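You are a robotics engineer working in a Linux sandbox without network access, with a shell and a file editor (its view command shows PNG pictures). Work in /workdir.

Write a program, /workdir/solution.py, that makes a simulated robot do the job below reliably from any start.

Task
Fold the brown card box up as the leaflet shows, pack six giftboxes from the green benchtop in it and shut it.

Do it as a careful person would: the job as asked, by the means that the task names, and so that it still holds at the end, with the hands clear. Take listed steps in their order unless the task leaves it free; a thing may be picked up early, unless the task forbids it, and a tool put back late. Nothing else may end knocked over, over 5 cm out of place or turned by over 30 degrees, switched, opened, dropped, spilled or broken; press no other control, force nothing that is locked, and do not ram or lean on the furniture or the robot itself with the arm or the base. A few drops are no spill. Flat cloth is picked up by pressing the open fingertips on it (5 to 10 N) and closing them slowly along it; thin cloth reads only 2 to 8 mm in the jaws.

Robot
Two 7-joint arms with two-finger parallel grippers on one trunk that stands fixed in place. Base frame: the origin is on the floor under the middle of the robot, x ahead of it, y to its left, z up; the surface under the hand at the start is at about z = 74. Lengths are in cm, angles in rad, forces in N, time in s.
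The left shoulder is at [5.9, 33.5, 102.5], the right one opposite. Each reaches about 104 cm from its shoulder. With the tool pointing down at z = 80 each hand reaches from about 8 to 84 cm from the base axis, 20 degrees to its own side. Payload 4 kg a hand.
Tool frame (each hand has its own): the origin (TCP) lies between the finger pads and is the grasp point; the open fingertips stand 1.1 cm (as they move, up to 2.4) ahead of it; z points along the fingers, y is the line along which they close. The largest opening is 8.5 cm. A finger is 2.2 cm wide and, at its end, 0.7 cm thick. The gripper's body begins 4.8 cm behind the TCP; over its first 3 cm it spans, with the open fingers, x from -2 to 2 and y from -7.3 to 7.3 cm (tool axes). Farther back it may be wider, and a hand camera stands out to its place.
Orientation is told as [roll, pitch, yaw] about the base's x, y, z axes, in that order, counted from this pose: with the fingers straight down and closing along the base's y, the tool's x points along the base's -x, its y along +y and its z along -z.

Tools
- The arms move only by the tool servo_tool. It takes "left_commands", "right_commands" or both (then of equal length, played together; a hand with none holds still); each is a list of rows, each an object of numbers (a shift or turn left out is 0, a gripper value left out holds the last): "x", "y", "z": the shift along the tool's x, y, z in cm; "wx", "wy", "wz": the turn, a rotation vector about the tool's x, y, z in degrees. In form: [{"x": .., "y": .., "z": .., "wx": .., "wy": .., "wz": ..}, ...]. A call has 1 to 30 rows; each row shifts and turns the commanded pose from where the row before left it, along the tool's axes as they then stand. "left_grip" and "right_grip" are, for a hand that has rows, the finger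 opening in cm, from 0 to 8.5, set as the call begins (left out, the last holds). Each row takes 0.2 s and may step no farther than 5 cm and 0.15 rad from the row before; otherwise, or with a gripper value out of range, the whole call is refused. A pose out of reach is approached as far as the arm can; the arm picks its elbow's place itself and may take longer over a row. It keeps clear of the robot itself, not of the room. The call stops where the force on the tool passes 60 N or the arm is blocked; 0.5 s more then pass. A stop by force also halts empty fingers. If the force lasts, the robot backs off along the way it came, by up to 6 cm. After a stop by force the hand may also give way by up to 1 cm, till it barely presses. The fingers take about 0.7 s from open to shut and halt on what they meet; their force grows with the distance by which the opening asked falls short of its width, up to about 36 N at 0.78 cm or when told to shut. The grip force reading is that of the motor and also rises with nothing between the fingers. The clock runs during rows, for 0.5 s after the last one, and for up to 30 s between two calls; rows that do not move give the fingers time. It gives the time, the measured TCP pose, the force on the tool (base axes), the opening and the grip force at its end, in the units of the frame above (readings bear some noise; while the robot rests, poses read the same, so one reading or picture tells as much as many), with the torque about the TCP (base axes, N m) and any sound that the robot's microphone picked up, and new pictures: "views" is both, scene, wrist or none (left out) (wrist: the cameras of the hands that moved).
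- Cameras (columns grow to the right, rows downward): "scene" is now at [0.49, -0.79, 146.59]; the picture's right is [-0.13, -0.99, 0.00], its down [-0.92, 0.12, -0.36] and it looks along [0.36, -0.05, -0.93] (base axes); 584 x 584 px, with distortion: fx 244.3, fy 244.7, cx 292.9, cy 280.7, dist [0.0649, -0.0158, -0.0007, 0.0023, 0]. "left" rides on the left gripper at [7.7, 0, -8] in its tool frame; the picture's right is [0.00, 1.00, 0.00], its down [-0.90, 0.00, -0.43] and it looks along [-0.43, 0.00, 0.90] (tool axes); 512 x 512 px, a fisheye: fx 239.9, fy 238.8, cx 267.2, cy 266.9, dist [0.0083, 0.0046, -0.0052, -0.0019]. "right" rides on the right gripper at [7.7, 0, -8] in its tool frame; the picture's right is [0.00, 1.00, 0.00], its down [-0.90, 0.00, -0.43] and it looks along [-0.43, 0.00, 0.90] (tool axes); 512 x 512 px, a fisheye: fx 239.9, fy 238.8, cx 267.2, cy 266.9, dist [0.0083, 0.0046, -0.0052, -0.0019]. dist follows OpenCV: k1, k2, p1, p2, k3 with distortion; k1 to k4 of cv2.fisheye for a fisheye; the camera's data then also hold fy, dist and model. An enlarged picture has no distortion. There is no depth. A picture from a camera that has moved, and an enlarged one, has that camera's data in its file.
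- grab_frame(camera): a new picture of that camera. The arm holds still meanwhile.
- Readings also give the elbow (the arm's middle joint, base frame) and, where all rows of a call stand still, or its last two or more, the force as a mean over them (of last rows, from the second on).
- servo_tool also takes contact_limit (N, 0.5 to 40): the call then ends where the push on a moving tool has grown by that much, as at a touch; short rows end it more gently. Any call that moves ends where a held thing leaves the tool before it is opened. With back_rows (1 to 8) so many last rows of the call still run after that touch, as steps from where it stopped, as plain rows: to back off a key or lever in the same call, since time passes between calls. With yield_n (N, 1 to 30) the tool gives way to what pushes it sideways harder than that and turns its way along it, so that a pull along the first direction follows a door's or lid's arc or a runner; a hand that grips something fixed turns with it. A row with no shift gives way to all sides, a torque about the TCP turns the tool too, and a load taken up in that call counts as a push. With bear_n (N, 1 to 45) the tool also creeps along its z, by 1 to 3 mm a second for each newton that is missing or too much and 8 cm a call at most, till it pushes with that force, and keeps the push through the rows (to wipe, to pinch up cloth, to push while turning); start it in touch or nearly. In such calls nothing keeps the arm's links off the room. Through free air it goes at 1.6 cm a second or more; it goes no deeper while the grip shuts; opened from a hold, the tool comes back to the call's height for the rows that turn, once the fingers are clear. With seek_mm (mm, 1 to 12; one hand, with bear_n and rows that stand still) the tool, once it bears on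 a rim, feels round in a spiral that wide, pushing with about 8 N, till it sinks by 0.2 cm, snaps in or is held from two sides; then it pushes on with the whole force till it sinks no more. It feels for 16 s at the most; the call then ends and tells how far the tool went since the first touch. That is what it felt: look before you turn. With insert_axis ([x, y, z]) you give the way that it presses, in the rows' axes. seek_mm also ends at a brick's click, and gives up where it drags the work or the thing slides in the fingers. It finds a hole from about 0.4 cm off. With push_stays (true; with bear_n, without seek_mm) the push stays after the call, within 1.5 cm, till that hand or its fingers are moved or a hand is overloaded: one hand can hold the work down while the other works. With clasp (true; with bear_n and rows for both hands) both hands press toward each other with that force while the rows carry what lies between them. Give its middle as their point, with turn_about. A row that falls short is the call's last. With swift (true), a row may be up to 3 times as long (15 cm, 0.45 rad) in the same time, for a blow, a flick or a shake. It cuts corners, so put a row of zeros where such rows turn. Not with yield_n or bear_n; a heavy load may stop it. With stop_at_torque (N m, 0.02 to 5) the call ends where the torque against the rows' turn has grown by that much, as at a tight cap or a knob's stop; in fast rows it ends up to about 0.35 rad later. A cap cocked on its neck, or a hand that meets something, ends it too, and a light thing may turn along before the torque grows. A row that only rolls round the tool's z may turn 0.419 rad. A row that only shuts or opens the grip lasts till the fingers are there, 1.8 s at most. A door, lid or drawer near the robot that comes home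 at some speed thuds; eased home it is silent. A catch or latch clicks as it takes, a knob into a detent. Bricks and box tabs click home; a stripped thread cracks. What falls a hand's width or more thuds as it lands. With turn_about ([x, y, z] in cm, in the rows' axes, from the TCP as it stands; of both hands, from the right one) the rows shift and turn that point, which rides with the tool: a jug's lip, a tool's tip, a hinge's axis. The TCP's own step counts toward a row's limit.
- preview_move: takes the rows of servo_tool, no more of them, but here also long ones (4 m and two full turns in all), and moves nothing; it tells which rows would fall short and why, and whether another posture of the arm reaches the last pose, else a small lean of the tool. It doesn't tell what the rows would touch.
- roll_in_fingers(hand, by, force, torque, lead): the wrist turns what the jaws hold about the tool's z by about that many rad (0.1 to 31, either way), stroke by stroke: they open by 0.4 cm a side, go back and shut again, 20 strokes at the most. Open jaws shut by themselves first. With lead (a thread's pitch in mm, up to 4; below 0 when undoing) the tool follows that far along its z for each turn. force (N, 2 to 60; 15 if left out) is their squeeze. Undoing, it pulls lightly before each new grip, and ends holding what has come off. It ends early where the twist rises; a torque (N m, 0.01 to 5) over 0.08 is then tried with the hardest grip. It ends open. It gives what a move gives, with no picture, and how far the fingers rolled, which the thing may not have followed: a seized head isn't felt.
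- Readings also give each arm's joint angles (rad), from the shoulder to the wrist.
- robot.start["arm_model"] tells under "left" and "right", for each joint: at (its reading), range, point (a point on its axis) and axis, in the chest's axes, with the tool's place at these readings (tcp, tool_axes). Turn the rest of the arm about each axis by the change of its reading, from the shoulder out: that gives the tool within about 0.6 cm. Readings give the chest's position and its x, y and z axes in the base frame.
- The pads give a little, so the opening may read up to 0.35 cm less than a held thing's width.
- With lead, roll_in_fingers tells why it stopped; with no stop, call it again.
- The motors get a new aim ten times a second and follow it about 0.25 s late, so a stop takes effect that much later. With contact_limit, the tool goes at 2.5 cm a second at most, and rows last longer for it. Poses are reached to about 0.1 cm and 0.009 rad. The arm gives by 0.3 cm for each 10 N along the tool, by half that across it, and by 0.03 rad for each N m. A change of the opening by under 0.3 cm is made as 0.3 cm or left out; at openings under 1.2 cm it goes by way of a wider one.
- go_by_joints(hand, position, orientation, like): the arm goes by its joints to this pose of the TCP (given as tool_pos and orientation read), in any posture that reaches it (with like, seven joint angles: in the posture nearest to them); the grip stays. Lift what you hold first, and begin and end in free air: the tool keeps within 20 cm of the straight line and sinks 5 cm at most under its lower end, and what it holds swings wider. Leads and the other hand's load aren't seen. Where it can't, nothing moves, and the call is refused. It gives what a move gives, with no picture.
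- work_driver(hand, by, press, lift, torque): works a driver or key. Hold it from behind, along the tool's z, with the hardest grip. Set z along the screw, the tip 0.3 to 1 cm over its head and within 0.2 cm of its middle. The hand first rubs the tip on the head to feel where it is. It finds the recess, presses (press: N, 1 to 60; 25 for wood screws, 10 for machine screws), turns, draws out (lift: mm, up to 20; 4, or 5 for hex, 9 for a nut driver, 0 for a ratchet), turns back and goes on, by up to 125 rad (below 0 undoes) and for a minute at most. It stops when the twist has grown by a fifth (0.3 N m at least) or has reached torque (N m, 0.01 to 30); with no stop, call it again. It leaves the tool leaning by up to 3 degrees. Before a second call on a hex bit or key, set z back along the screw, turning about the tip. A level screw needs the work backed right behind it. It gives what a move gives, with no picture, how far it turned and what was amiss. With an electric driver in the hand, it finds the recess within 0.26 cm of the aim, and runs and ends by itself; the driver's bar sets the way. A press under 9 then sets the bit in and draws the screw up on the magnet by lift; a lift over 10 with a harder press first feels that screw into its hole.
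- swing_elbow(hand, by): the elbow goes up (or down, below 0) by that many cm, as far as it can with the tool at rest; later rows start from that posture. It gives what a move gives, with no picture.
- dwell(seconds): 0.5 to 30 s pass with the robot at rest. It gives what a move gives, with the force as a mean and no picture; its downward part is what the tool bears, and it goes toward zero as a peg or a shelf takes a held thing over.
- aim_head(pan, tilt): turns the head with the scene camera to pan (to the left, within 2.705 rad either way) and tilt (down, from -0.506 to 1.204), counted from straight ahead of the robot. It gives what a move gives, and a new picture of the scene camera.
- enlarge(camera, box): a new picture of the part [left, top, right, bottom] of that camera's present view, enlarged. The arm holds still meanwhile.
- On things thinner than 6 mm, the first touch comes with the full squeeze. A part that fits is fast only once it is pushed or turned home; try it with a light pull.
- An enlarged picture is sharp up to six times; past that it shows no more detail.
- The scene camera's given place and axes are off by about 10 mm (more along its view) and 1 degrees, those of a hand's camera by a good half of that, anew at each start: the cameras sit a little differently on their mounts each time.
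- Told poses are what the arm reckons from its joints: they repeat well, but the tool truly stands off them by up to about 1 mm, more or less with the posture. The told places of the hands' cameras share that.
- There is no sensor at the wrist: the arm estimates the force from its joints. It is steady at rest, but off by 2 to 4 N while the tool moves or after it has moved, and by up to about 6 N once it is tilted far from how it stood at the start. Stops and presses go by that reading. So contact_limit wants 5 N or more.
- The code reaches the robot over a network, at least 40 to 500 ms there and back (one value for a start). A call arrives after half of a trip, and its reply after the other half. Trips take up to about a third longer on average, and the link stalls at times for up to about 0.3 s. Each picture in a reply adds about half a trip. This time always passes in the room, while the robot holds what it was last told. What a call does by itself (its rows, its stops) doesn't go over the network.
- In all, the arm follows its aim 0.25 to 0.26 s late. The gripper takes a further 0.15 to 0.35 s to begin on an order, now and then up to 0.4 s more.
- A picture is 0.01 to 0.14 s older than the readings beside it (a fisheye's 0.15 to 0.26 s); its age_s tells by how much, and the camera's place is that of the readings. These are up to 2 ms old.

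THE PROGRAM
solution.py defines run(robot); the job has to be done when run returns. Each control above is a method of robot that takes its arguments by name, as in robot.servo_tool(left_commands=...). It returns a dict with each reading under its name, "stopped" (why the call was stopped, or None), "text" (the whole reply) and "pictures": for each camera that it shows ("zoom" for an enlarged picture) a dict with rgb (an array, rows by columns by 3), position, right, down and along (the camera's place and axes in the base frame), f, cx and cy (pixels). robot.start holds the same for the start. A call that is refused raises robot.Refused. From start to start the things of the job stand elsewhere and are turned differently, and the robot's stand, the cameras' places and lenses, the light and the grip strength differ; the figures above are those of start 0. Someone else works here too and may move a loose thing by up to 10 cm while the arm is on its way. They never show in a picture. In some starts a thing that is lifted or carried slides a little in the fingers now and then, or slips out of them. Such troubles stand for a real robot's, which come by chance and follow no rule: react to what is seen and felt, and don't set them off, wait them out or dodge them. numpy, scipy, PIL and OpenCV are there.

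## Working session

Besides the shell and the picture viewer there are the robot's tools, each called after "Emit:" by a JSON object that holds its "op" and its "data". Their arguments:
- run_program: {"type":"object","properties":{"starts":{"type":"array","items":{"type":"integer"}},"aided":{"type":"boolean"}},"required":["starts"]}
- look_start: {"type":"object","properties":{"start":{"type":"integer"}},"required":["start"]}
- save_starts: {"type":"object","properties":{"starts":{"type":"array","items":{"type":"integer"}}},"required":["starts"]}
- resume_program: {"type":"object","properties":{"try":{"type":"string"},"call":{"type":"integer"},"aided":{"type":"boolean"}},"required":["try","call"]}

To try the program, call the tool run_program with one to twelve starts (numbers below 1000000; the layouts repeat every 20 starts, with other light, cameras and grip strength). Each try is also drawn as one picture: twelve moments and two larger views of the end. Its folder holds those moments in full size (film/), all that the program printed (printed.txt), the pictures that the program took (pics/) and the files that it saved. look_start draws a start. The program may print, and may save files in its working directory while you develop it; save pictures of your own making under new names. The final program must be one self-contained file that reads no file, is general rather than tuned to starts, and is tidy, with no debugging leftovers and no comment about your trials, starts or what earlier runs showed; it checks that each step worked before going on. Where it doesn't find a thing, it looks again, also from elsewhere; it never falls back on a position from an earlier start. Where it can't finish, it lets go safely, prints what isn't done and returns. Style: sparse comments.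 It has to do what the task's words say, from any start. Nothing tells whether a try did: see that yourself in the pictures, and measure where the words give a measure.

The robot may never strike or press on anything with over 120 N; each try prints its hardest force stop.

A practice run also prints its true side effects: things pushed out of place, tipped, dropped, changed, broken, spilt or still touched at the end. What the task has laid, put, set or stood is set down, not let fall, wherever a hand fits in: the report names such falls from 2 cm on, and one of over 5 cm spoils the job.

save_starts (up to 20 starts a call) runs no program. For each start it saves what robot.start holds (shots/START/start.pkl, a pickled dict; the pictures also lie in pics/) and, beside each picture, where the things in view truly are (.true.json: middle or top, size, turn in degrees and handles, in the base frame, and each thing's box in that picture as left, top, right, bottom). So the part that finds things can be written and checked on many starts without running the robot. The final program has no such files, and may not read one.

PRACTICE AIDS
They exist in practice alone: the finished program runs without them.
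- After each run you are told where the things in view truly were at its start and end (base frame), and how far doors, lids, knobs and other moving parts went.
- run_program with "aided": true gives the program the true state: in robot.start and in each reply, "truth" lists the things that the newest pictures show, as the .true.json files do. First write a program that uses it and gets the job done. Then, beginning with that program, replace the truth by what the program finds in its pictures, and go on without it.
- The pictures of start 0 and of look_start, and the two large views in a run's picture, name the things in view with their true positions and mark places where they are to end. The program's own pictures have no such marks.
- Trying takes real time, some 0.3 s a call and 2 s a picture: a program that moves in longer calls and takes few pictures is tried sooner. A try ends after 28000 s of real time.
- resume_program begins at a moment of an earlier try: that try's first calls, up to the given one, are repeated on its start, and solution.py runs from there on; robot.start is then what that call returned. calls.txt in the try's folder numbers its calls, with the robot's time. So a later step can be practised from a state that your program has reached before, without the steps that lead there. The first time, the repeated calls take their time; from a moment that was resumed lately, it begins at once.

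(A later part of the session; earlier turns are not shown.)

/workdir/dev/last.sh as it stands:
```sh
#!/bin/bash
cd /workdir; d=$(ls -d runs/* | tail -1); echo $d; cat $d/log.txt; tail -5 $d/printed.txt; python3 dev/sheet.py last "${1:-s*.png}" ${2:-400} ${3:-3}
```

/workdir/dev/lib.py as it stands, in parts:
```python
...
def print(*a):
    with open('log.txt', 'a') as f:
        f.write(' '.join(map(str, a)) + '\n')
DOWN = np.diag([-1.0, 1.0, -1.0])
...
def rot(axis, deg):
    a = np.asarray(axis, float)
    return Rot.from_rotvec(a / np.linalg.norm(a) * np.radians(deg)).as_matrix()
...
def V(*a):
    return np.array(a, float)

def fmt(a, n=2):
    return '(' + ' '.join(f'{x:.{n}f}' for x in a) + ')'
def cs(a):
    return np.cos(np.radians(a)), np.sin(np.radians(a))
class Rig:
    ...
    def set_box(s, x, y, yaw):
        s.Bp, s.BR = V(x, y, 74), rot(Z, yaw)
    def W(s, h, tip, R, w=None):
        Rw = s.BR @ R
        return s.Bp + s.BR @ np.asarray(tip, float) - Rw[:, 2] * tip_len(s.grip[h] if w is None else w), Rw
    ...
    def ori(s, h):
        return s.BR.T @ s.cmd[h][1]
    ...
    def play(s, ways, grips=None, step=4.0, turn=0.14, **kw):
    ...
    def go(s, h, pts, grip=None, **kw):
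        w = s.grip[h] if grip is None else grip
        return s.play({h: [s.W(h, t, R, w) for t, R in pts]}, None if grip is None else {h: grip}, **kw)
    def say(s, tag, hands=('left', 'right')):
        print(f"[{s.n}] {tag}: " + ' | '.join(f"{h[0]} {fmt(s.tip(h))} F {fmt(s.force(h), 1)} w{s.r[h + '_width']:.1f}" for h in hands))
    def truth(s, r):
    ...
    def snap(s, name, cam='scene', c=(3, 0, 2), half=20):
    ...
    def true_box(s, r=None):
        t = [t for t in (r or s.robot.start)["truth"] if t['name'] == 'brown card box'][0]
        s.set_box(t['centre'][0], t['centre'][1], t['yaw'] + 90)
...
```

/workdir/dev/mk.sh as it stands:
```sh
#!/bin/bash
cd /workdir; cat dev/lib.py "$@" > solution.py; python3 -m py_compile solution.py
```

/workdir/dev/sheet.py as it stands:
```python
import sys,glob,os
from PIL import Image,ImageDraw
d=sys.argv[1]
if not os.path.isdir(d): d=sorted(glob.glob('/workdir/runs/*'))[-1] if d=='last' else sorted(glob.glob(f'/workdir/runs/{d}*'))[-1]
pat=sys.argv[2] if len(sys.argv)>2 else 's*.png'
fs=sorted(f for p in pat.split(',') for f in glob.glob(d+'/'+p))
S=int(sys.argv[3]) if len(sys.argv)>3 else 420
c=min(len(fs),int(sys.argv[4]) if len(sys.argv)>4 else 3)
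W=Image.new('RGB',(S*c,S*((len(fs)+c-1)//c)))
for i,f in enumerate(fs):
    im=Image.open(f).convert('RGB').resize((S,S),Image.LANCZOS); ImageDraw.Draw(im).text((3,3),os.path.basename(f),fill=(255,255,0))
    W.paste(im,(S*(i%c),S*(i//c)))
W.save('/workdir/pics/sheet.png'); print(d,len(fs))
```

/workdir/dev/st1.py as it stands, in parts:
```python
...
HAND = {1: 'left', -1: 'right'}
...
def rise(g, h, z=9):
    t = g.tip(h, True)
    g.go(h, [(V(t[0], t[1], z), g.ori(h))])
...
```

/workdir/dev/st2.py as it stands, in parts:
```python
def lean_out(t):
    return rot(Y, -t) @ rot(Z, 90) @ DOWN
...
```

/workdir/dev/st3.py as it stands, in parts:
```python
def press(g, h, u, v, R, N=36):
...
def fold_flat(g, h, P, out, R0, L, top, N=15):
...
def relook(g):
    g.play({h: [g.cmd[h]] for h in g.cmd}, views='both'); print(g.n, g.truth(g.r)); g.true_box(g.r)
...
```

```bash
cd /workdir; dev/last.sh 's*.png' 380 4
```

```text
runs/030_start0
6 BOX (12.9 -0.2 0.1) dyaw -0 tilt 0 S:90/90 EB:88/87 F:?/93/86 W:95/94 
hold (-1.8 -2.6 16.2) (-0.0 1.0 13.0) (-0.5 -0.8 15.6) (-2.07 -4.07 -0.13) (-2.10 -3.99 0.49)
[14] p75: l (12.30 4.03 14.86) F (2.6 -0.4 0.0) w0.0 | r (-2.11 -3.98 0.49) F (-0.3 -0.5 15.7) w0.0
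[15] c: S:?/90 EB:?/88 F:89/93/86 B:?/4/101 W:95/? 
[16] p90: l (8.39 3.99 15.46) F (2.6 0.2 0.2) w0.0 | r (-2.11 -3.98 0.49) F (-0.3 -0.5 16.0) w0.0
[17] c: S:?/90 EB:?/89 F:89/93/86 B:?/6/101 W:95/? 
[18] p115: l (3.85 4.13 14.65) F (8.1 0.5 4.0) w0.0 | r (-2.18 -3.94 0.50) F (-3.7 -0.6 12.6) w0.0
[19] c: BOX (-0.2 0.1 0.1) dyaw 1 tilt 0 S:?/90 EB:?/90 F:89/93/86 B:?/22/98 W:95/? 
[21] c: BOX (-12.6 -6.2 0.1) dyaw 34 tilt 0 S:?/90 EB:?/87 F:89/93/86 B:46/7/98 
[22] p145: l (-1.14 4.05 10.68) F (1.6 -1.3 0.1) w0.0 | r (-8.74 -6.02 2.51) F (0.8 0.5 1.2) w0.0
[23] c: BOX (-17.5 -10.2 1.0) dyaw 41 tilt 7 S:?/90 EB:89/87 B:39/6/98 W:95/94 
[24] p160: l (-2.63 4.03 8.00) F (1.4 -1.1 0.3) w0.0 | r (-8.74 -6.01 2.51) F (0.9 0.7 1.1) w0.0
[25] c: BOX (-19.1 -12.2 2.3) dyaw 45 tilt 17 S:?/90 EB:88/87 B:39/6/98 W:95/94 
[26] p170: l (-3.08 4.07 6.11) F (1.2 -0.3 2.0) w0.0 | r (-8.74 -6.02 2.51) F (0.8 0.5 1.2) w0.0
[27] c: BOX (-19.6 -13.0 3.0) dyaw 46 tilt 24 S:?/90 EB:88/87 B:39/6/98 W:95/94 
[28] p176: l (-3.83 4.10 4.92) F (2.1 -0.9 1.1) w0.0 | r (-8.74 -6.02 2.51) F (0.9 0.6 1.1) w0.0
[29] c: BOX (-19.9 -13.6 3.4) dyaw 48 tilt 28 S:?/90 EB:88/87 B:39/6/98 W:95/94 
[30] p181: l (-3.85 4.09 3.95) F (0.9 0.4 1.1) w0.0 | r (-8.74 -6.02 2.51) F (0.9 0.5 1.2) w0.0
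[31] c: BOX (-20.2 -14.1 3.2) dyaw 49 tilt 25 S:?/90 EB:88/87 B:39/6/98 W:95/94 
[32] p184: l (-3.88 4.14 3.37) F (0.5 -1.1 1.4) w0.0 | r (-8.74 -6.02 2.51) F (0.8 0.6 1.3) w0.0
[33] c: BOX (-20.3 -14.1 3.0) dyaw 49 tilt 24 S:?/90 EB:88/87 B:38/6/98 W:95/94 
[34] rel: l (-2.59 4.04 8.03) F (0.4 -0.2 -0.6) w0.0 | r (-8.74 -6.02 2.51) F (0.8 0.6 1.2) w0.0
[35] c: BOX (-20.3 -14.1 3.0) dyaw 49 tilt 24 S:?/90 EB:88/87 B:38/6/98 W:95/94 
/workdir/runs/030_start0 11
```

View /workdir/pics/sheet.png

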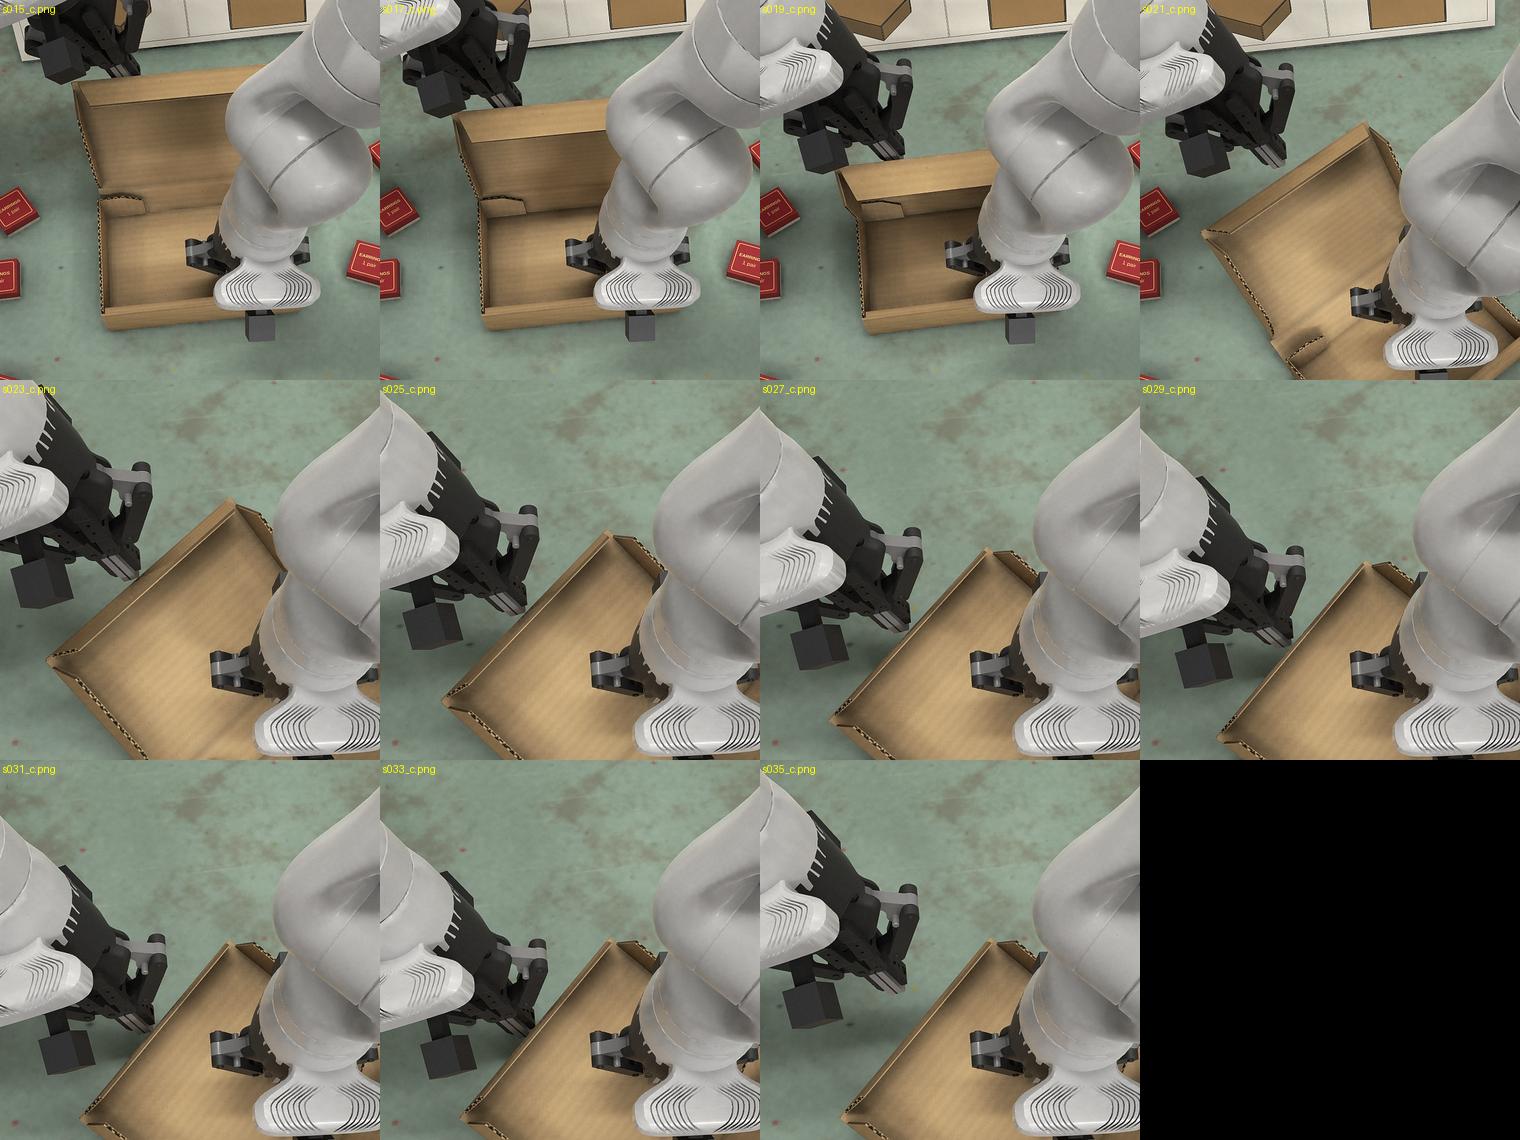

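```bash
cd /workdir
cat > dev/x.py <<'E'
def run(robot):
    g = Rig(robot); g.true_box(robot.grab_frame(camera='scene')); g.n += 1
    g.go('left', [((0, 18, 20), DOWN)], grip=0)
    Rh = rot(X, 12) @ rot(Y, -20) @ DOWN
    g.go('right', [((-8, -12, 12), Rh), ((-7.7, -1.5, 8), Rh), ((-7.7, -1.5, 4.6), Rh)], grip=0)
    g.go('right', [((-7.9, -1.5, 3.2), Rh)] * 2, step=0.2); g.say('held'); g.snap('c', c=(2, 0, 4), half=16)
    def at(psi, r=11.5, extra=0):
        a = min(psi, 90); c, s = cs(a); C, S = cs(psi)
        P = V(7.15 + 3.91 * c + r * C, 1, 0.125 + 3.91 * s + r * S)
        n = V(S, 0, -C)
        return (P + n * 0.125 + X * 1.1, rot(X, -25) @ rot(Y, 5) @ DOWN)
    R = at(0)[1]
    g.go('left', [((22.5, 6, 18), R), ((22.5, 1, 8.8), R), ((19, 1, 10), R)])
    for lo, hi in ((55, 90), (90, 115), (115, 145), (145, 160), (160, 170)):
        g.go('left', [at(a) for a in np.linspace(lo, hi, 10)]); g.say(f'p{hi}'); g.snap('c', c=(3, 0, 5), half=16)
    g.go('right', [((-7.9, -1.5, 5), Rh), ((-11, -6, 8), Rh), ((-8, -20, 10), Rh)], step=1); g.snap('c', c=(3, 0, 5), half=16)
    for lo, hi in ((170, 176), (176, 181), (181, 185)):
        g.go('left', [at(a) for a in np.linspace(lo, hi, 6)], step=0.4); g.say(f'p{hi}'); g.snap('c', c=(2, 0, 4), half=16)
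    robot.dwell(seconds=8); g.n += 1
    g.go('left', [at(175), at(165)], step=0.4); g.say('rel'); g.snap('c', c=(2, 0, 4), half=16)
E
dev/mk.sh dev/st1.py dev/st2.py dev/st3.py dev/x.py
```

```text
(no output)
```

Emit:
{"op": "resume_program", "data": {"try": "runs/030_start0", "call": 232, "aided": true}}

```text
start 0: the program ran to its end; ended at 568 s after 27 calls; force stops 0; side effects: order box lid is still touched; picture: runs/031_start0/film.png
truly, at the start (base frame, cm): brown card box middle [42.2, 2.9, 74.1], turned -91.0 degrees; giftbox middle [28.6, 23.1, 74.8], turned -115.0 degrees; brown card box inside top [42.4, 2.9, 74.3], turned -91.0 degrees; giftbox middle [42.4, 23.7, 74.8], turned -90.0 degrees; giftbox middle [52.7, -21.5, 74.8], turned -63.0 degrees; giftbox middle [29.4, -20.5, 74.8], turned -96.0 degrees; giftbox middle [51.0, 22.2, 74.8], turned -61.0 degrees; giftbox middle [38.8, -16.4, 74.8], turned -116.0 degrees; brown card box right back ear middle [51.0, -9.3, 74.1], turned to 0.0 degrees (shut 90.0, open 0.0); brown card box right lid wing middle [60.0, -8.6, 74.1], turned to 0.0 degrees (shut 90.0, open 0.0); brown card box right side middle [42.0, -9.2, 74.1], turned to 0.0 degrees (shut 90.0, open 0.0); brown card box left back ear middle [51.5, 14.8, 74.1], turned to 0.0 degrees (shut 90.0, open 0.0); brown card box left side middle [42.5, 15.0, 74.1], turned to 0.0 degrees (shut 90.0, open 0.0); brown card box back wall middle [51.3, 2.8, 74.1], turned to -0.0 degrees (shut 90.0, open 0.0); brown card box lid middle [59.9, 2.6, 74.1], turned to 0.0 degrees (shut 90.0, open 0.0); brown card box right front ear middle [32.7, -9.0, 74.1], turned to 0.0 degrees (shut 90.0, open 0.0)
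truly, at the end (base frame, cm): brown card box middle [41.9, 2.1, 74.1], turned -91.0 degrees; giftbox middle [28.6, 23.1, 74.8], turned -115.0 degrees; brown card box inside top [42.1, 2.1, 74.3], turned -91.0 degrees; giftbox middle [42.4, 23.7, 74.8], turned -90.0 degrees; giftbox middle [52.7, -21.5, 74.8], turned -63.0 degrees; giftbox middle [29.4, -20.5, 74.8], turned -96.0 degrees; giftbox middle [51.0, 22.2, 74.8], turned -61.0 degrees; giftbox middle [38.8, -16.4, 74.8], turned -116.0 degrees; brown card box lid flap middle [36.4, 2.2, 79.9], turned to 100.6 degrees (shut 90.0, open 0.0); brown card box lid middle [42.9, 2.1, 79.8], turned to 80.1 degrees (shut 90.0, open 0.0); brown card box wall top middle [35.0, 2.3, 78.0], turned to 92.6 degrees (shut 90.0, open 0.0); brown card box inner wall middle [35.4, 2.3, 76.1], turned to 86.4 degrees (shut 90.0, open 0.0); brown card box front wall middle [34.7, 2.3, 76.1], turned to 89.2 degrees (shut 90.0, open 0.0); brown card box left lid wing middle [42.5, 11.7, 78.4], turned to 94.6 degrees (shut 90.0, open 0.0); brown card box left side middle [42.1, 12.3, 76.1], turned to 89.8 degrees (shut 90.0, open 0.0); brown card box back wall middle [49.2, 1.9, 76.1], turned to 85.0 degrees (shut 90.0, open 0.0)
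truly, parts that move: brown card box right back ear turns from 90 (shut) to 0 (open) degrees: 0 at the start, 0 to 86.8 on the way, 86.8 at the end; brown card box right lid wing turns from 90 (shut) to 0 (open) degrees: 0 at the start, 0 to 94 on the way, 94 at the end; brown card box right side turns from 90 (shut) to 0 (open) degrees: 0 at the start, 0 to 89.9 on the way, 89.8 at the end; brown card box left back ear turns from 90 (shut) to 0 (open) degrees: 0 at the start, 0 to 88 on the way, 88 at the end; brown card box left side turns from 90 (shut) to 0 (open) degrees: 0 at the start, 0 to 89.8 on the way, 89.8 at the end; brown card box back wall turns from 90 (shut) to 0 (open) degrees: -0 at the start, -0 to 90.6 on the way, 85 at the end; brown card box lid turns from 90 (shut) to 0 (open) degrees: 0 at the start, 0 to 93.5 on the way, 80.1 at the end; brown card box right front ear turns from 90 (shut) to 0 (open) degrees: 0 at the start, 0 to 0 on the way, 0 at the end
```

```bash
cd /workdir; dev/last.sh 's*.png' 380 4
```

```text
runs/031_start0
[4] held: l (0.01 18.02 20.01) F (0.6 0.4 0.6) w0.0 | r (-7.69 -1.56 3.87) F (0.7 -3.2 16.3) w0.0
[5] c: S:90/90 EB:88/87 F:89/93/86 B:41/?/? 
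[7] p90: l (8.40 1.10 15.70) F (2.8 -0.6 -0.3) w0.0 | r (-7.84 -1.54 3.89) F (-0.7 -2.9 16.6) w0.0
[8] c: BOX (0.0 0.0 0.4) dyaw -0 tilt 2 S:?/90 F:89/93/86 B:?/6/101 W:95/94 
[9] p115: l (3.52 1.04 14.65) F (3.7 -0.9 0.5) w0.0 | r (-7.85 -1.51 3.88) F (-1.0 -2.4 16.8) w0.0
[10] c: BOX (-0.0 0.1 0.4) dyaw -0 tilt 2 S:?/90 F:89/93/86 B:?/23/101 W:95/94 
[11] p145: l (-1.09 1.02 10.86) F (2.4 -1.4 2.2) w0.0 | r (-7.87 -1.49 3.88) F (-1.6 -1.7 17.0) w0.0
[12] c: BOX (-0.0 0.1 0.4) dyaw -0 tilt 2 S:?/90 F:89/93/86 B:?/54/101 W:95/94 
[13] p160: l (-2.52 1.05 8.22) F (2.3 0.0 0.6) w0.0 | r (-7.75 -1.44 3.86) F (0.4 -1.0 16.2) w0.0
[14] c: S:90/? F:89/93/86 B:?/69/101 W:95/94 
[15] p170: l (-3.05 0.97 6.30) F (0.7 -0.1 1.5) w0.0 | r (-7.72 -1.44 3.86) F (0.6 -1.1 16.4) w0.0
[16] c: S:90/? F:89/93/86 B:?/79/101 W:95/94 
[18] c: S:90/? F:89/93/86 B:91/79/101 W:95/? 
[19] p176: l (-3.16 1.02 5.09) F (1.6 0.0 0.9) w0.0 | r (-8.70 -16.28 9.62) F (-0.1 0.6 -1.2) w0.0
[20] c: S:90/? F:89/93/86 B:91/85/101 W:95/? 
[21] p181: l (-3.13 0.96 4.12) F (1.2 0.2 1.8) w0.0 | r (-8.70 -16.28 9.62) F (-0.0 0.5 -1.2) w0.0
[22] c: S:90/? F:89/93/86 B:91/91/100 W:95/? 
[23] p185: l (-3.11 0.93 3.82) F (-0.2 2.0 13.5) w0.0 | r (-8.72 -16.28 9.63) F (-0.0 0.6 -1.2) w0.0
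[24] c: S:90/? F:89/93/86 B:90/93/100 W:95/? 
[26] rel: l (-2.77 0.97 7.27) F (0.9 0.0 -0.8) w0.0 | r (-8.70 -16.28 9.62) F (-0.0 0.7 -1.2) w0.0
[27] c: S:90/? F:89/93/86 B:85/80/101 W:95/? 
/workdir/runs/031_start0 11
```

View /workdir/pics/sheet.png

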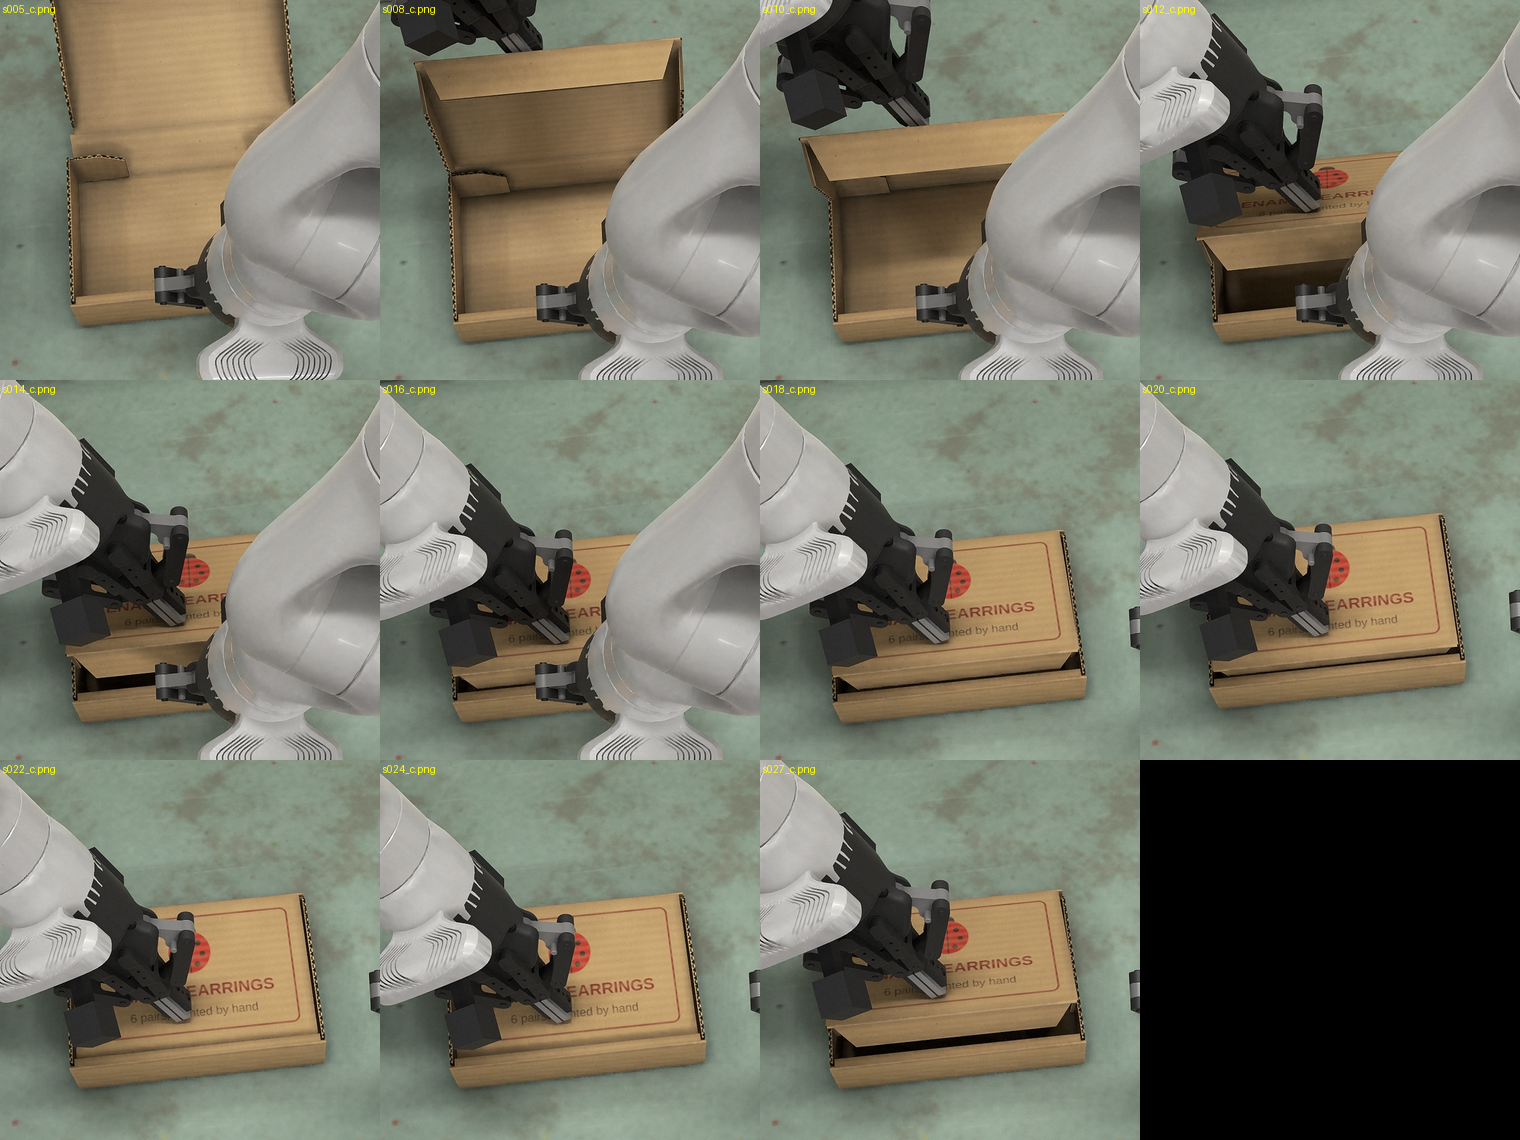

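```bash
cd /workdir
cat > dev/x.py <<'E'
def run(robot):
    g = Rig(robot); g.true_box(robot.grab_frame(camera='scene')); g.n += 1
    R = g.ori('left')
    g.go('left', [((-3.2, 0.9, 4.4), R), ((-5.0, 0.9, 4.3), R)], step=0.3); g.say('mv'); g.snap('c', c=(2, 0, 4), half=16)
    for z in (3.3, 2.9, 2.5, 2.1):
        g.go('left', [((-5.0, 0.7, z), R)], step=0.2); g.say(f'z{z}', ('left',)); g.snap('c', 'right')
    robot.dwell(seconds=25); g.n += 1
    for z in (4.5, 6, 8, 11, 14):
        g.go('left', [((-5.0, 0.7, z), R)], step=0.3); g.say(f'z{z}', ('left',)); g.snap('d', c=(2, 0, 4), half=16)
    robot.dwell(seconds=10); g.snap('d', c=(2, 0, 4), half=16)
E
dev/mk.sh dev/st1.py dev/st2.py dev/st3.py dev/x.py
```

```text
(no output)
```

Emit:
{"op": "resume_program", "data": {"try": "runs/031_start0", "call": 256, "aided": true}}

```text
start 0: the program ran to its end; ended at 619 s after 31 calls; force stops 0; side effects: none; picture: runs/032_start0/film.png
truly, at the start (base frame, cm): brown card box middle [42.2, 2.9, 74.1], turned -91.0 degrees; giftbox middle [28.6, 23.1, 74.8], turned -115.0 degrees; brown card box inside top [42.4, 2.9, 74.3], turned -91.0 degrees; giftbox middle [42.4, 23.7, 74.8], turned -90.0 degrees; giftbox middle [52.7, -21.5, 74.8], turned -63.0 degrees; giftbox middle [29.4, -20.5, 74.8], turned -96.0 degrees; giftbox middle [51.0, 22.2, 74.8], turned -61.0 degrees; giftbox middle [38.8, -16.4, 74.8], turned -116.0 degrees; brown card box right back ear middle [51.0, -9.3, 74.1], turned to 0.0 degrees (shut 90.0, open 0.0); brown card box right lid wing middle [60.0, -8.6, 74.1], turned to 0.0 degrees (shut 90.0, open 0.0); brown card box right side middle [42.0, -9.2, 74.1], turned to 0.0 degrees (shut 90.0, open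 0.0); brown card box left back ear middle [51.5, 14.8, 74.1], turned to 0.0 degrees (shut 90.0, open 0.0); brown card box left side middle [42.5, 15.0, 74.1], turned to 0.0 degrees (shut 90.0, open 0.0); brown card box back wall middle [51.3, 2.8, 74.1], turned to -0.0 degrees (shut 90.0, open 0.0); brown card box lid middle [59.9, 2.6, 74.1], turned to 0.0 degrees (shut 90.0, open 0.0); brown card box right front ear middle [32.7, -9.0, 74.1], turned to 0.0 degrees (shut 90.0, open 0.0)
truly, at the end (base frame, cm): brown card box middle [39.9, 2.1, 74.1], turned -91.0 degrees; giftbox middle [28.6, 23.1, 74.8], turned -115.0 degrees; brown card box inside top [40.1, 2.1, 74.3], turned -91.0 degrees; giftbox middle [42.4, 23.7, 74.8], turned -90.0 degrees; giftbox middle [52.7, -21.5, 74.8], turned -63.0 degrees; giftbox middle [29.4, -20.5, 74.8], turned -96.0 degrees; giftbox middle [51.0, 22.2, 74.8], turned -61.0 degrees; giftbox middle [38.8, -16.4, 74.8], turned -116.0 degrees; brown card box lid flap middle [43.5, 2.0, 88.9], turned to 100.5 degrees (shut 90.0, open 0.0); brown card box lid middle [47.2, 1.9, 83.5], turned to 58.2 degrees (shut 90.0, open 0.0); brown card box wall top middle [33.1, 2.2, 78.0], turned to 92.6 degrees (shut 90.0, open 0.0); brown card box right front ear middle [32.9, -5.5, 76.1], turned to 89.5 degrees (shut 90.0, open 0.0); brown card box left lid wing middle [45.9, 11.5, 83.2], turned to 94.4 degrees (shut 90.0, open 0.0); brown card box right side middle [39.7, -8.1, 76.1], turned to 89.8 degrees (shut 90.0, open 0.0); brown card box inner wall middle [33.5, 2.2, 76.1], turned to 86.4 degrees (shut 90.0, open 0.0); brown card box front wall middle [32.8, 2.2, 76.1], turned to 89.2 degrees (shut 90.0, open 0.0)
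truly, parts that move: brown card box right back ear turns from 90 (shut) to 0 (open) degrees: 0 at the start, 0 to 86.8 on the way, 86.8 at the end; brown card box right lid wing turns from 90 (shut) to 0 (open) degrees: 0 at the start, 0 to 94 on the way, 93.8 at the end; brown card box right side turns from 90 (shut) to 0 (open) degrees: 0 at the start, 0 to 89.8 on the way, 89.8 at the end; brown card box left back ear turns from 90 (shut) to 0 (open) degrees: 0 at the start, 0 to 90.1 on the way, 89.3 at the end; brown card box left side turns from 90 (shut) to 0 (open) degrees: 0 at the start, 0 to 89.8 on the way, 89.8 at the end; brown card box back wall turns from 90 (shut) to 0 (open) degrees: -0 at the start, -0 to 90.7 on the way, 86.2 at the end; brown card box lid turns from 90 (shut) to 0 (open) degrees: 0 at the start, 0 to 96.4 on the way, 58.2 at the end; brown card box right front ear turns from 90 (shut) to 0 (open) degrees: 0 at the start, 0 to 89.5 on the way, 89.5 at the end
```

```bash
cd /workdir; dev/last.sh 's*.png' 380 4
```

```text
runs/032_start0
[2] mv: l (-5.02 0.94 3.90) F (3.8 -1.0 2.0) w0.0 | r (-8.60 -16.39 9.65) F (-0.1 0.6 -1.2) w0.0
[3] c: BOX (-1.7 0.1 0.1) dyaw -0 tilt 0 S:90/? F:89/93/86 B:91/92/101 W:95/? 
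[4] z3.3: l (-5.04 0.94 3.75) F (-1.0 7.2 23.5) w0.0
[5] c: BOX (-1.7 0.1 0.1) dyaw -0 tilt 0 S:90/? EB:90/? F:89/93/86 B:91/93/102 
[6] z2.9: l (-5.03 0.93 3.72) F (-1.0 8.6 33.0) w0.0
[7] c: BOX (-1.7 0.1 0.1) dyaw -0 tilt 0 S:90/? EB:90/? F:89/93/86 B:91/93/102 
[8] z2.5: l (-5.03 0.93 3.69) F (-2.9 11.4 43.1) w0.0
[9] c: BOX (-1.7 0.1 0.1) dyaw -0 tilt 0 S:90/? EB:90/? F:89/93/86 B:91/93/103 
[10] z2.1: l (-5.02 0.92 3.66) F (-3.7 12.5 49.7) w0.0
[11] c: BOX (-1.7 0.1 0.1) dyaw -0 tilt 0 S:90/? EB:90/? F:89/93/86 B:91/93/105 
[13] z4.5: l (-5.13 0.80 4.01) F (0.9 -0.7 0.8) w0.0
[14] d: BOX (-1.9 -0.0 0.1) dyaw -0 tilt 0 S:90/? EF:?/90 F:89/93/86 B:87/96/100 
[15] z6: l (-5.04 0.72 5.53) F (0.9 0.5 -0.2) w0.0
[16] d: BOX (-1.9 -0.0 0.1) dyaw -0 tilt 0 S:90/? EF:?/90 F:89/93/86 B:86/88/100 
[17] z8: l (-5.06 0.76 7.57) F (1.3 0.0 -0.2) w0.0
[18] d: BOX (-1.9 -0.0 0.1) dyaw -0 tilt 0 S:90/? EF:?/90 F:89/93/86 B:?/80/100 W:94/? 
[19] z11: l (-5.05 0.78 10.58) F (1.4 -0.8 -0.4) w0.0
[20] d: BOX (-2.0 -0.0 0.1) dyaw -0 tilt 0 EF:?/90 F:89/93/86 B:?/69/100 W:94/94 
[21] z14: l (-4.99 0.73 13.61) F (1.5 0.8 -0.2) w0.0
[22] d: BOX (-2.0 -0.0 0.1) dyaw -0 tilt 0 S:?/90 EF:?/90 F:89/93/86 B:?/58/100 W:?/94 
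[23] d: BOX (-2.0 -0.0 0.1) dyaw -0 tilt 0 S:?/90 EF:?/90 F:89/93/86 B:?/58/100 W:?/94 
/workdir/runs/032_start0 11
```

```bash
cd /workdir
cat > dev/st4.py <<'E'
def tilt_pose(g, sg, a, lean, shift=0, w=0.25, back=0, up=1.0, deep=1.3, dz=0):
    R0 = rot(Y, -lean) @ DOWN; piv = V(7.15, 0, 0.125); Q = rot(Y, a)
    p = V(up, sg * 10.15, deep) - back * R0[:, 2]
    return g.W(HAND[sg], piv + Q @ (p - piv) + V(shift, 0, dz), Q @ R0, w)
def both(g, f, grip=None, **kw):
    return g.play({h: f(sg) for sg, h in HAND.items()}, None if grip is None else {'left': grip, 'right': grip}, **kw)
def raise_back(g, top=88, lean=35, shift=-8, stay=47):
    both(g, lambda sg: [tilt_pose(g, sg, 0, lean, 0, 3, 8), tilt_pose(g, sg, 0, lean, 0, 3, 0.3)], 3, step=2)
    both(g, lambda sg: [tilt_pose(g, sg, 0, lean)] * 4, 0); g.say('pinched')
    both(g, lambda sg: [tilt_pose(g, sg, a, lean, shift * min(1, a / 50), dz=-0.2 * min(1, a / 15)) for a in np.linspace(0, top, 20)[1:]]); g.say('tilted')
    g.robot.dwell(seconds=8); g.n += 1
    both(g, lambda sg: [tilt_pose(g, sg, a, lean, shift, dz=-0.1) for a in np.linspace(top, stay, 12)[1:]]); g.say('back')
    both(g, lambda sg: [tilt_pose(g, sg, stay, lean, shift, 3, 0.3)] * 3, 3)
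    both(g, lambda sg: [tilt_pose(g, sg, stay, lean, shift, 3, 8)], views='both'); print(g.n, g.truth(g.r))
    g.Bp = g.Bp + g.BR @ V(shift, 0, 0)
def tilted_box(g, r):
    t = [t for t in r['truth'] if t['name'] == 'brown card box'][0]
    a = t['tilt']; g.set_box(t['centre'][0], t['centre'][1], t['yaw'] + 90)
    g.Bp = g.Bp - g.BR @ V(7.15 * (1 - cs(a)[0]), 0, 0)
    return a
def lower_tray(g, a0, shift=8, lean=35):
    both(g, lambda sg: [tilt_pose(g, sg, a0, lean, 0, 3, 9), tilt_pose(g, sg, a0, lean, 0, 3, 0.3)], 3, step=2)
    both(g, lambda sg: [tilt_pose(g, sg, a0, lean)] * 4, 0); g.say('pinched')
    both(g, lambda sg: [tilt_pose(g, sg, a, lean, shift * (1 - a / a0)) for a in np.linspace(a0, 0, 14)[1:]]); g.say('down')
    both(g, lambda sg: [tilt_pose(g, sg, 0, lean, shift, 3, 0.3)] * 3, 3)
    both(g, lambda sg: [tilt_pose(g, sg, 0, lean, shift, 3, 8), g.W(HAND[sg], (shift, sg * 18, 14), DOWN, 3)])
def fold_flap(g, h, psi, bend=100):
    C = V(7.15, 0, 0.125) + 17.19 * V(cs(psi)[0], 0, cs(psi)[1])
    def at(t, s=0.7, up=0):
        R = lean_out(t)
        return (C - R[:, 2] * s + Z * up, R)
    g.go(h, [(C + V(-6, 8, 8), lean_out(0)), at(0, 5), at(0, -0.1)], grip=6, step=2); g.snap('f0', 'right')
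    g.go(h, [at(0, 0.1)] * 3, grip=3); g.say('f3', (h,)); g.snap('f1', 'right')
    g.go(h, [at(0, 0.4)] * 3, grip=1.5); g.say('f1.5', (h,)); g.snap('f2', 'right')
    g.go(h, [at(0, 0.6)] * 3, grip=0); g.say('f0', (h,)); g.snap('f3', 'right')
    T = bend + psi - 90
    g.go(h, [at(t, 0.6) for t in np.linspace(0, T, 12)[1:]]); g.say('twist', (h,)); g.snap('f4', 'right')
    g.go(h, [at(t, 0.6) for t in np.linspace(T, 8, 10)[1:]])
    g.go(h, [at(8, 0.6)] * 3 + [at(8, 6)], grip=3); g.snap('f5', 'right')
E
cat > dev/x.py <<'E'
def run(robot):
    g = Rig(robot); g.true_box(robot.grab_frame(camera='scene')); g.n += 1
    raise_back(g)
    both(g, lambda sg: [g.W(HAND[sg], (16, sg * 17, 14), DOWN, 0)], 0, views='both'); print(g.n, g.truth(g.r), g.tb['centre'], g.tb['yaw'], g.tb['tilt'], fmt(g.Bp)); a = tilted_box(g, g.r); print(fmt(g.Bp)); g.snap('up', c=(9, 0, 4))
    press(g, 'right', 17.5, -3, rot(X, 20) @ DOWN)
    fold_flat(g, 'left', V(17.5, 9.7, 0), Y, DOWN, 3.0, 155)
    rise(g, 'right'); g.go('right', [((17.5, -15, 9), DOWN)])
    press(g, 'left', 17.5, 3, rot(X, -20) @ DOWN)
    fold_flat(g, 'right', V(17.5, -9.7, 0), -Y, DOWN, 3.0, 155)
    rise(g, 'left')
    both(g, lambda sg: [g.W(HAND[sg], (14, sg * 17, 16), DOWN, 0)], 0, views='both'); print(g.n, g.truth(g.r)); a = tilted_box(g, g.r); print(a, fmt(g.Bp))
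    lower_tray(g, a)
    relook(g); g.snap('all', c=(9, 0, 4))
    g.go('right', [((14, -22, 12), rot(X, 35) @ rot(Z, -90) @ DOWN)])
    print('flap starts', g.n)
    fold_flap(g, 'left', 43)
    g.snap('all', c=(9, 0, 4))
E
dev/mk.sh dev/st1.py dev/st2.py dev/st3.py dev/st4.py dev/x.py
```

```text
(no output)
```

Emit:
{"op": "resume_program", "data": {"try": "runs/027_start0", "call": 150, "aided": true}}

```text
start 0: the program ran to its end; ended at 472 s after 69 calls; force stops 0; side effects: none; picture: runs/033_start0/film.png
truly, at the start (base frame, cm): brown card box middle [42.2, 2.9, 74.1], turned -91.0 degrees; giftbox middle [28.6, 23.1, 74.8], turned -115.0 degrees; brown card box inside top [42.4, 2.9, 74.3], turned -91.0 degrees; giftbox middle [42.4, 23.7, 74.8], turned -90.0 degrees; giftbox middle [52.7, -21.5, 74.8], turned -63.0 degrees; giftbox middle [29.4, -20.5, 74.8], turned -96.0 degrees; giftbox middle [51.0, 22.2, 74.8], turned -61.0 degrees; giftbox middle [38.8, -16.4, 74.8], turned -116.0 degrees; brown card box right back ear middle [51.0, -9.3, 74.1], turned to 0.0 degrees (shut 90.0, open 0.0); brown card box right lid wing middle [60.0, -8.6, 74.1], turned to 0.0 degrees (shut 90.0, open 0.0); brown card box right side middle [42.0, -9.2, 74.1], turned to 0.0 degrees (shut 90.0, open 0.0); brown card box left back ear middle [51.5, 14.8, 74.1], turned to 0.0 degrees (shut 90.0, open 0.0); brown card box left side middle [42.5, 15.0, 74.1], turned to 0.0 degrees (shut 90.0, open 0.0); brown card box back wall middle [51.3, 2.8, 74.1], turned to -0.0 degrees (shut 90.0, open 0.0); brown card box lid middle [59.9, 2.6, 74.1], turned to 0.0 degrees (shut 90.0, open 0.0); brown card box right front ear middle [32.7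, -9.0, 74.1], turned to 0.0 degrees (shut 90.0, open 0.0)
truly, at the end (base frame, cm): brown card box middle [40.7, 2.4, 74.1], turned -91.0 degrees; giftbox middle [28.6, 23.1, 74.8], turned -115.0 degrees; brown card box inside top [40.9, 2.4, 74.3], turned -91.0 degrees; giftbox middle [42.4, 23.7, 74.8], turned -90.0 degrees; giftbox middle [52.7, -21.5, 74.8], turned -63.0 degrees; giftbox middle [29.4, -20.5, 74.8], turned -96.0 degrees; giftbox middle [51.0, 22.2, 74.8], turned -61.0 degrees; giftbox middle [38.8, -16.4, 74.8], turned -116.0 degrees; brown card box lid flap middle [61.4, 2.0, 86.3], turned to 51.9 degrees (shut 90.0, open 0.0); brown card box lid middle [56.2, 2.1, 80.7], turned to 0.0 degrees (shut 90.0, open 0.0); brown card box right lid wing middle [55.3, -7.4, 82.0], turned to 94.5 degrees (shut 90.0, open 0.0); brown card box left lid wing middle [55.6, 11.7, 82.0], turned to 94.6 degrees (shut 90.0, open 0.0); brown card box right back ear middle [47.5, -5.6, 76.1], turned to 86.8 degrees (shut 90.0, open 0.0); brown card box back wall middle [49.4, 2.2, 75.4], turned to 38.2 degrees (shut 90.0, open 0.0); brown card box right side middle [40.5, -7.8, 76.1], turned to 90.2 degrees (shut 90.0, open 0.0); brown card box left back ear middle [47.7, 10.2, 76.1], turned to 88.0 degrees (shut 90.0, open 0.0)
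truly, parts that move: brown card box right back ear turns from 90 (shut) to 0 (open) degrees: 0 at the start, 0 to 89.3 on the way, 86.8 at the end; brown card box right lid wing turns from 90 (shut) to 0 (open) degrees: 0 at the start, 0 to 159 on the way, 94.5 at the end; brown card box right side turns from 90 (shut) to 0 (open) degrees: 0 at the start, 0 to 90.4 on the way, 90.2 at the end; brown card box left back ear turns from 90 (shut) to 0 (open) degrees: 0 at the start, 0 to 89.3 on the way, 88 at the end; brown card box left side turns from 90 (shut) to 0 (open) degrees: 0 at the start, 0 to 89.9 on the way, 89.9 at the end; brown card box back wall turns from 90 (shut) to 0 (open) degrees: -0 at the start, -0 to 46 on the way, 38.2 at the end; brown card box lid turns from 90 (shut) to 0 (open) degrees: 0 at the start, -0.2 to 1.5 on the way, 0 at the end; brown card box right front ear turns from 90 (shut) to 0 (open) degrees: 0 at the start, 0 to 89.5 on the way, 89.5 at the end
```

```bash
cd /workdir; dev/last.sh 's*up.png,s*_f?.png,s*all.png' 380 4
```

```text
runs/033_start0
[3] pinched: l (0.85 10.13 1.28) F (1.5 -0.9 1.2) w0.3 | r (0.98 -10.20 1.29) F (-0.1 -0.3 3.1) w0.3
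[4] tilted: l (0.10 10.03 6.55) F (2.0 4.3 8.3) w0.3 | r (0.09 -10.22 6.34) F (-5.9 -2.0 4.5) w0.3
[6] back: l (-4.27 10.05 5.48) F (1.4 2.0 3.1) w0.3 | r (-4.18 -10.21 5.38) F (-0.9 -1.4 2.6) w0.3
8 BOX (-6.0 -0.1 5.1) dyaw -0 tilt 43 S:90/90 EB:88/87 F:89/93/86 B:43/?/? 
9 BOX (2.0 -0.1 5.1) dyaw -0 tilt 43 S:90/90 EF:90/90 EB:88/87  [35.8, 2.5, 79.1] -91.0 43 (33.80 2.64 74.00)
(33.88 2.53 74.00)
[10] up: BOX (1.9 0.0 5.1) dyaw -0 tilt 43 S:90/90 EF:90/90 EB:88/87 
hold (-3.3 -3.1 10.4) (-1.6 -1.8 25.6) (-3.0 -1.9 32.3) (17.04 -3.44 -1.54) (17.50 -3.10 0.22)
[16] pre: l (17.42 13.22 0.02) F (-1.8 14.6 6.3) w0.0 | r (17.50 -3.10 0.22) F (-2.5 -1.9 33.5) w0.0
[18] lift: BOX (2.0 0.0 5.1) dyaw -0 tilt 43 S:90/? EB:88/87 B:43/0/0 W:40/0 
[22] top: BOX (2.0 0.0 5.1) dyaw -0 tilt 43 S:90/? EB:88/87 B:43/0/0 W:158/0 
[25] rest: BOX (2.0 0.0 5.1) dyaw -0 tilt 43 S:90/? EB:88/87 B:43/0/0 W:95/0 
hold (-1.5 3.0 10.5) (-3.9 2.5 26.6) (-2.2 2.1 33.4) (17.17 3.46 -1.50) (17.45 2.89 0.31)
[33] pre: l (17.45 2.89 0.31) F (-0.0 1.1 33.5) w0.0 | r (17.47 -13.35 -0.04) F (0.6 -13.7 5.1) w0.0
[35] lift: BOX (1.9 0.0 5.0) dyaw -0 tilt 43 S:?/90 EB:88/87 B:43/0/0 W:95/40 
[39] top: BOX (1.9 0.0 5.0) dyaw -0 tilt 43 S:?/90 EB:88/87 B:43/0/0 W:95/157 
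[42] rest: BOX (1.9 0.0 5.0) dyaw -0 tilt 43 S:?/90 EB:88/87 B:43/0/0 W:95/95 
44 BOX (1.9 0.0 5.0) dyaw -0 tilt 43 S:90/90 EF:90/90 EB:88/87 W:95/95 
43 (33.88 2.53 74.00)
[46] pinched: l (3.37 10.07 5.15) F (0.9 1.5 0.4) w0.3 | r (3.41 -10.19 5.08) F (-0.6 -1.1 0.1) w0.3
[47] down: l (8.92 10.08 1.28) F (1.7 -1.0 0.5) w0.3 | r (8.98 -10.21 1.27) F (1.0 0.7 2.6) w0.3
50 BOX (7.8 -0.1 0.1) dyaw -0 tilt 0 S:90/90 EB:88/87 F:?/93/86 W:95/95 
[51] all: S:90/90 EB:88/87 F:?/93/86 W:95/95 
flap starts 52
[54] f0: EB:88/87 B:41/-0/0 W:95/95 
[55] f3: l (19.61 -0.10 11.93) F (0.5 0.2 -0.1) w3.0
[56] f1: BOX (-1.4 0.1 0.1) dyaw -0 tilt 0 EB:88/87 B:41/-0/0 W:95/95 
[57] f1.5: l (19.63 -0.09 12.19) F (0.9 0.7 0.7) w1.6
[58] f2: BOX (-1.8 0.1 0.1) dyaw -0 tilt 0 EB:88/87 B:41/-0/6 W:95/95 
[59] f0: l (19.58 -0.13 12.42) F (0.4 0.4 1.0) w0.4
[60] f3: BOX (-1.2 -0.0 0.4) dyaw -0 tilt 2 EB:88/87 B:39/1/47 W:95/95 
[61] twist: l (19.14 -0.16 12.25) F (2.5 -2.0 2.2) w0.3
[62] f4: S:?/90 EB:88/87 B:39/2/101 W:95/95 
[65] f5: BOX (-1.0 0.1 0.1) dyaw -0 tilt 0 S:?/90 EB:88/87 B:38/0/52 W:95/94 
[66] all: BOX (-1.0 0.1 0.1) dyaw -0 tilt 0 S:?/90 EB:88/87 B:38/0/52 W:95/94 
/workdir/runs/033_start0 9
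```

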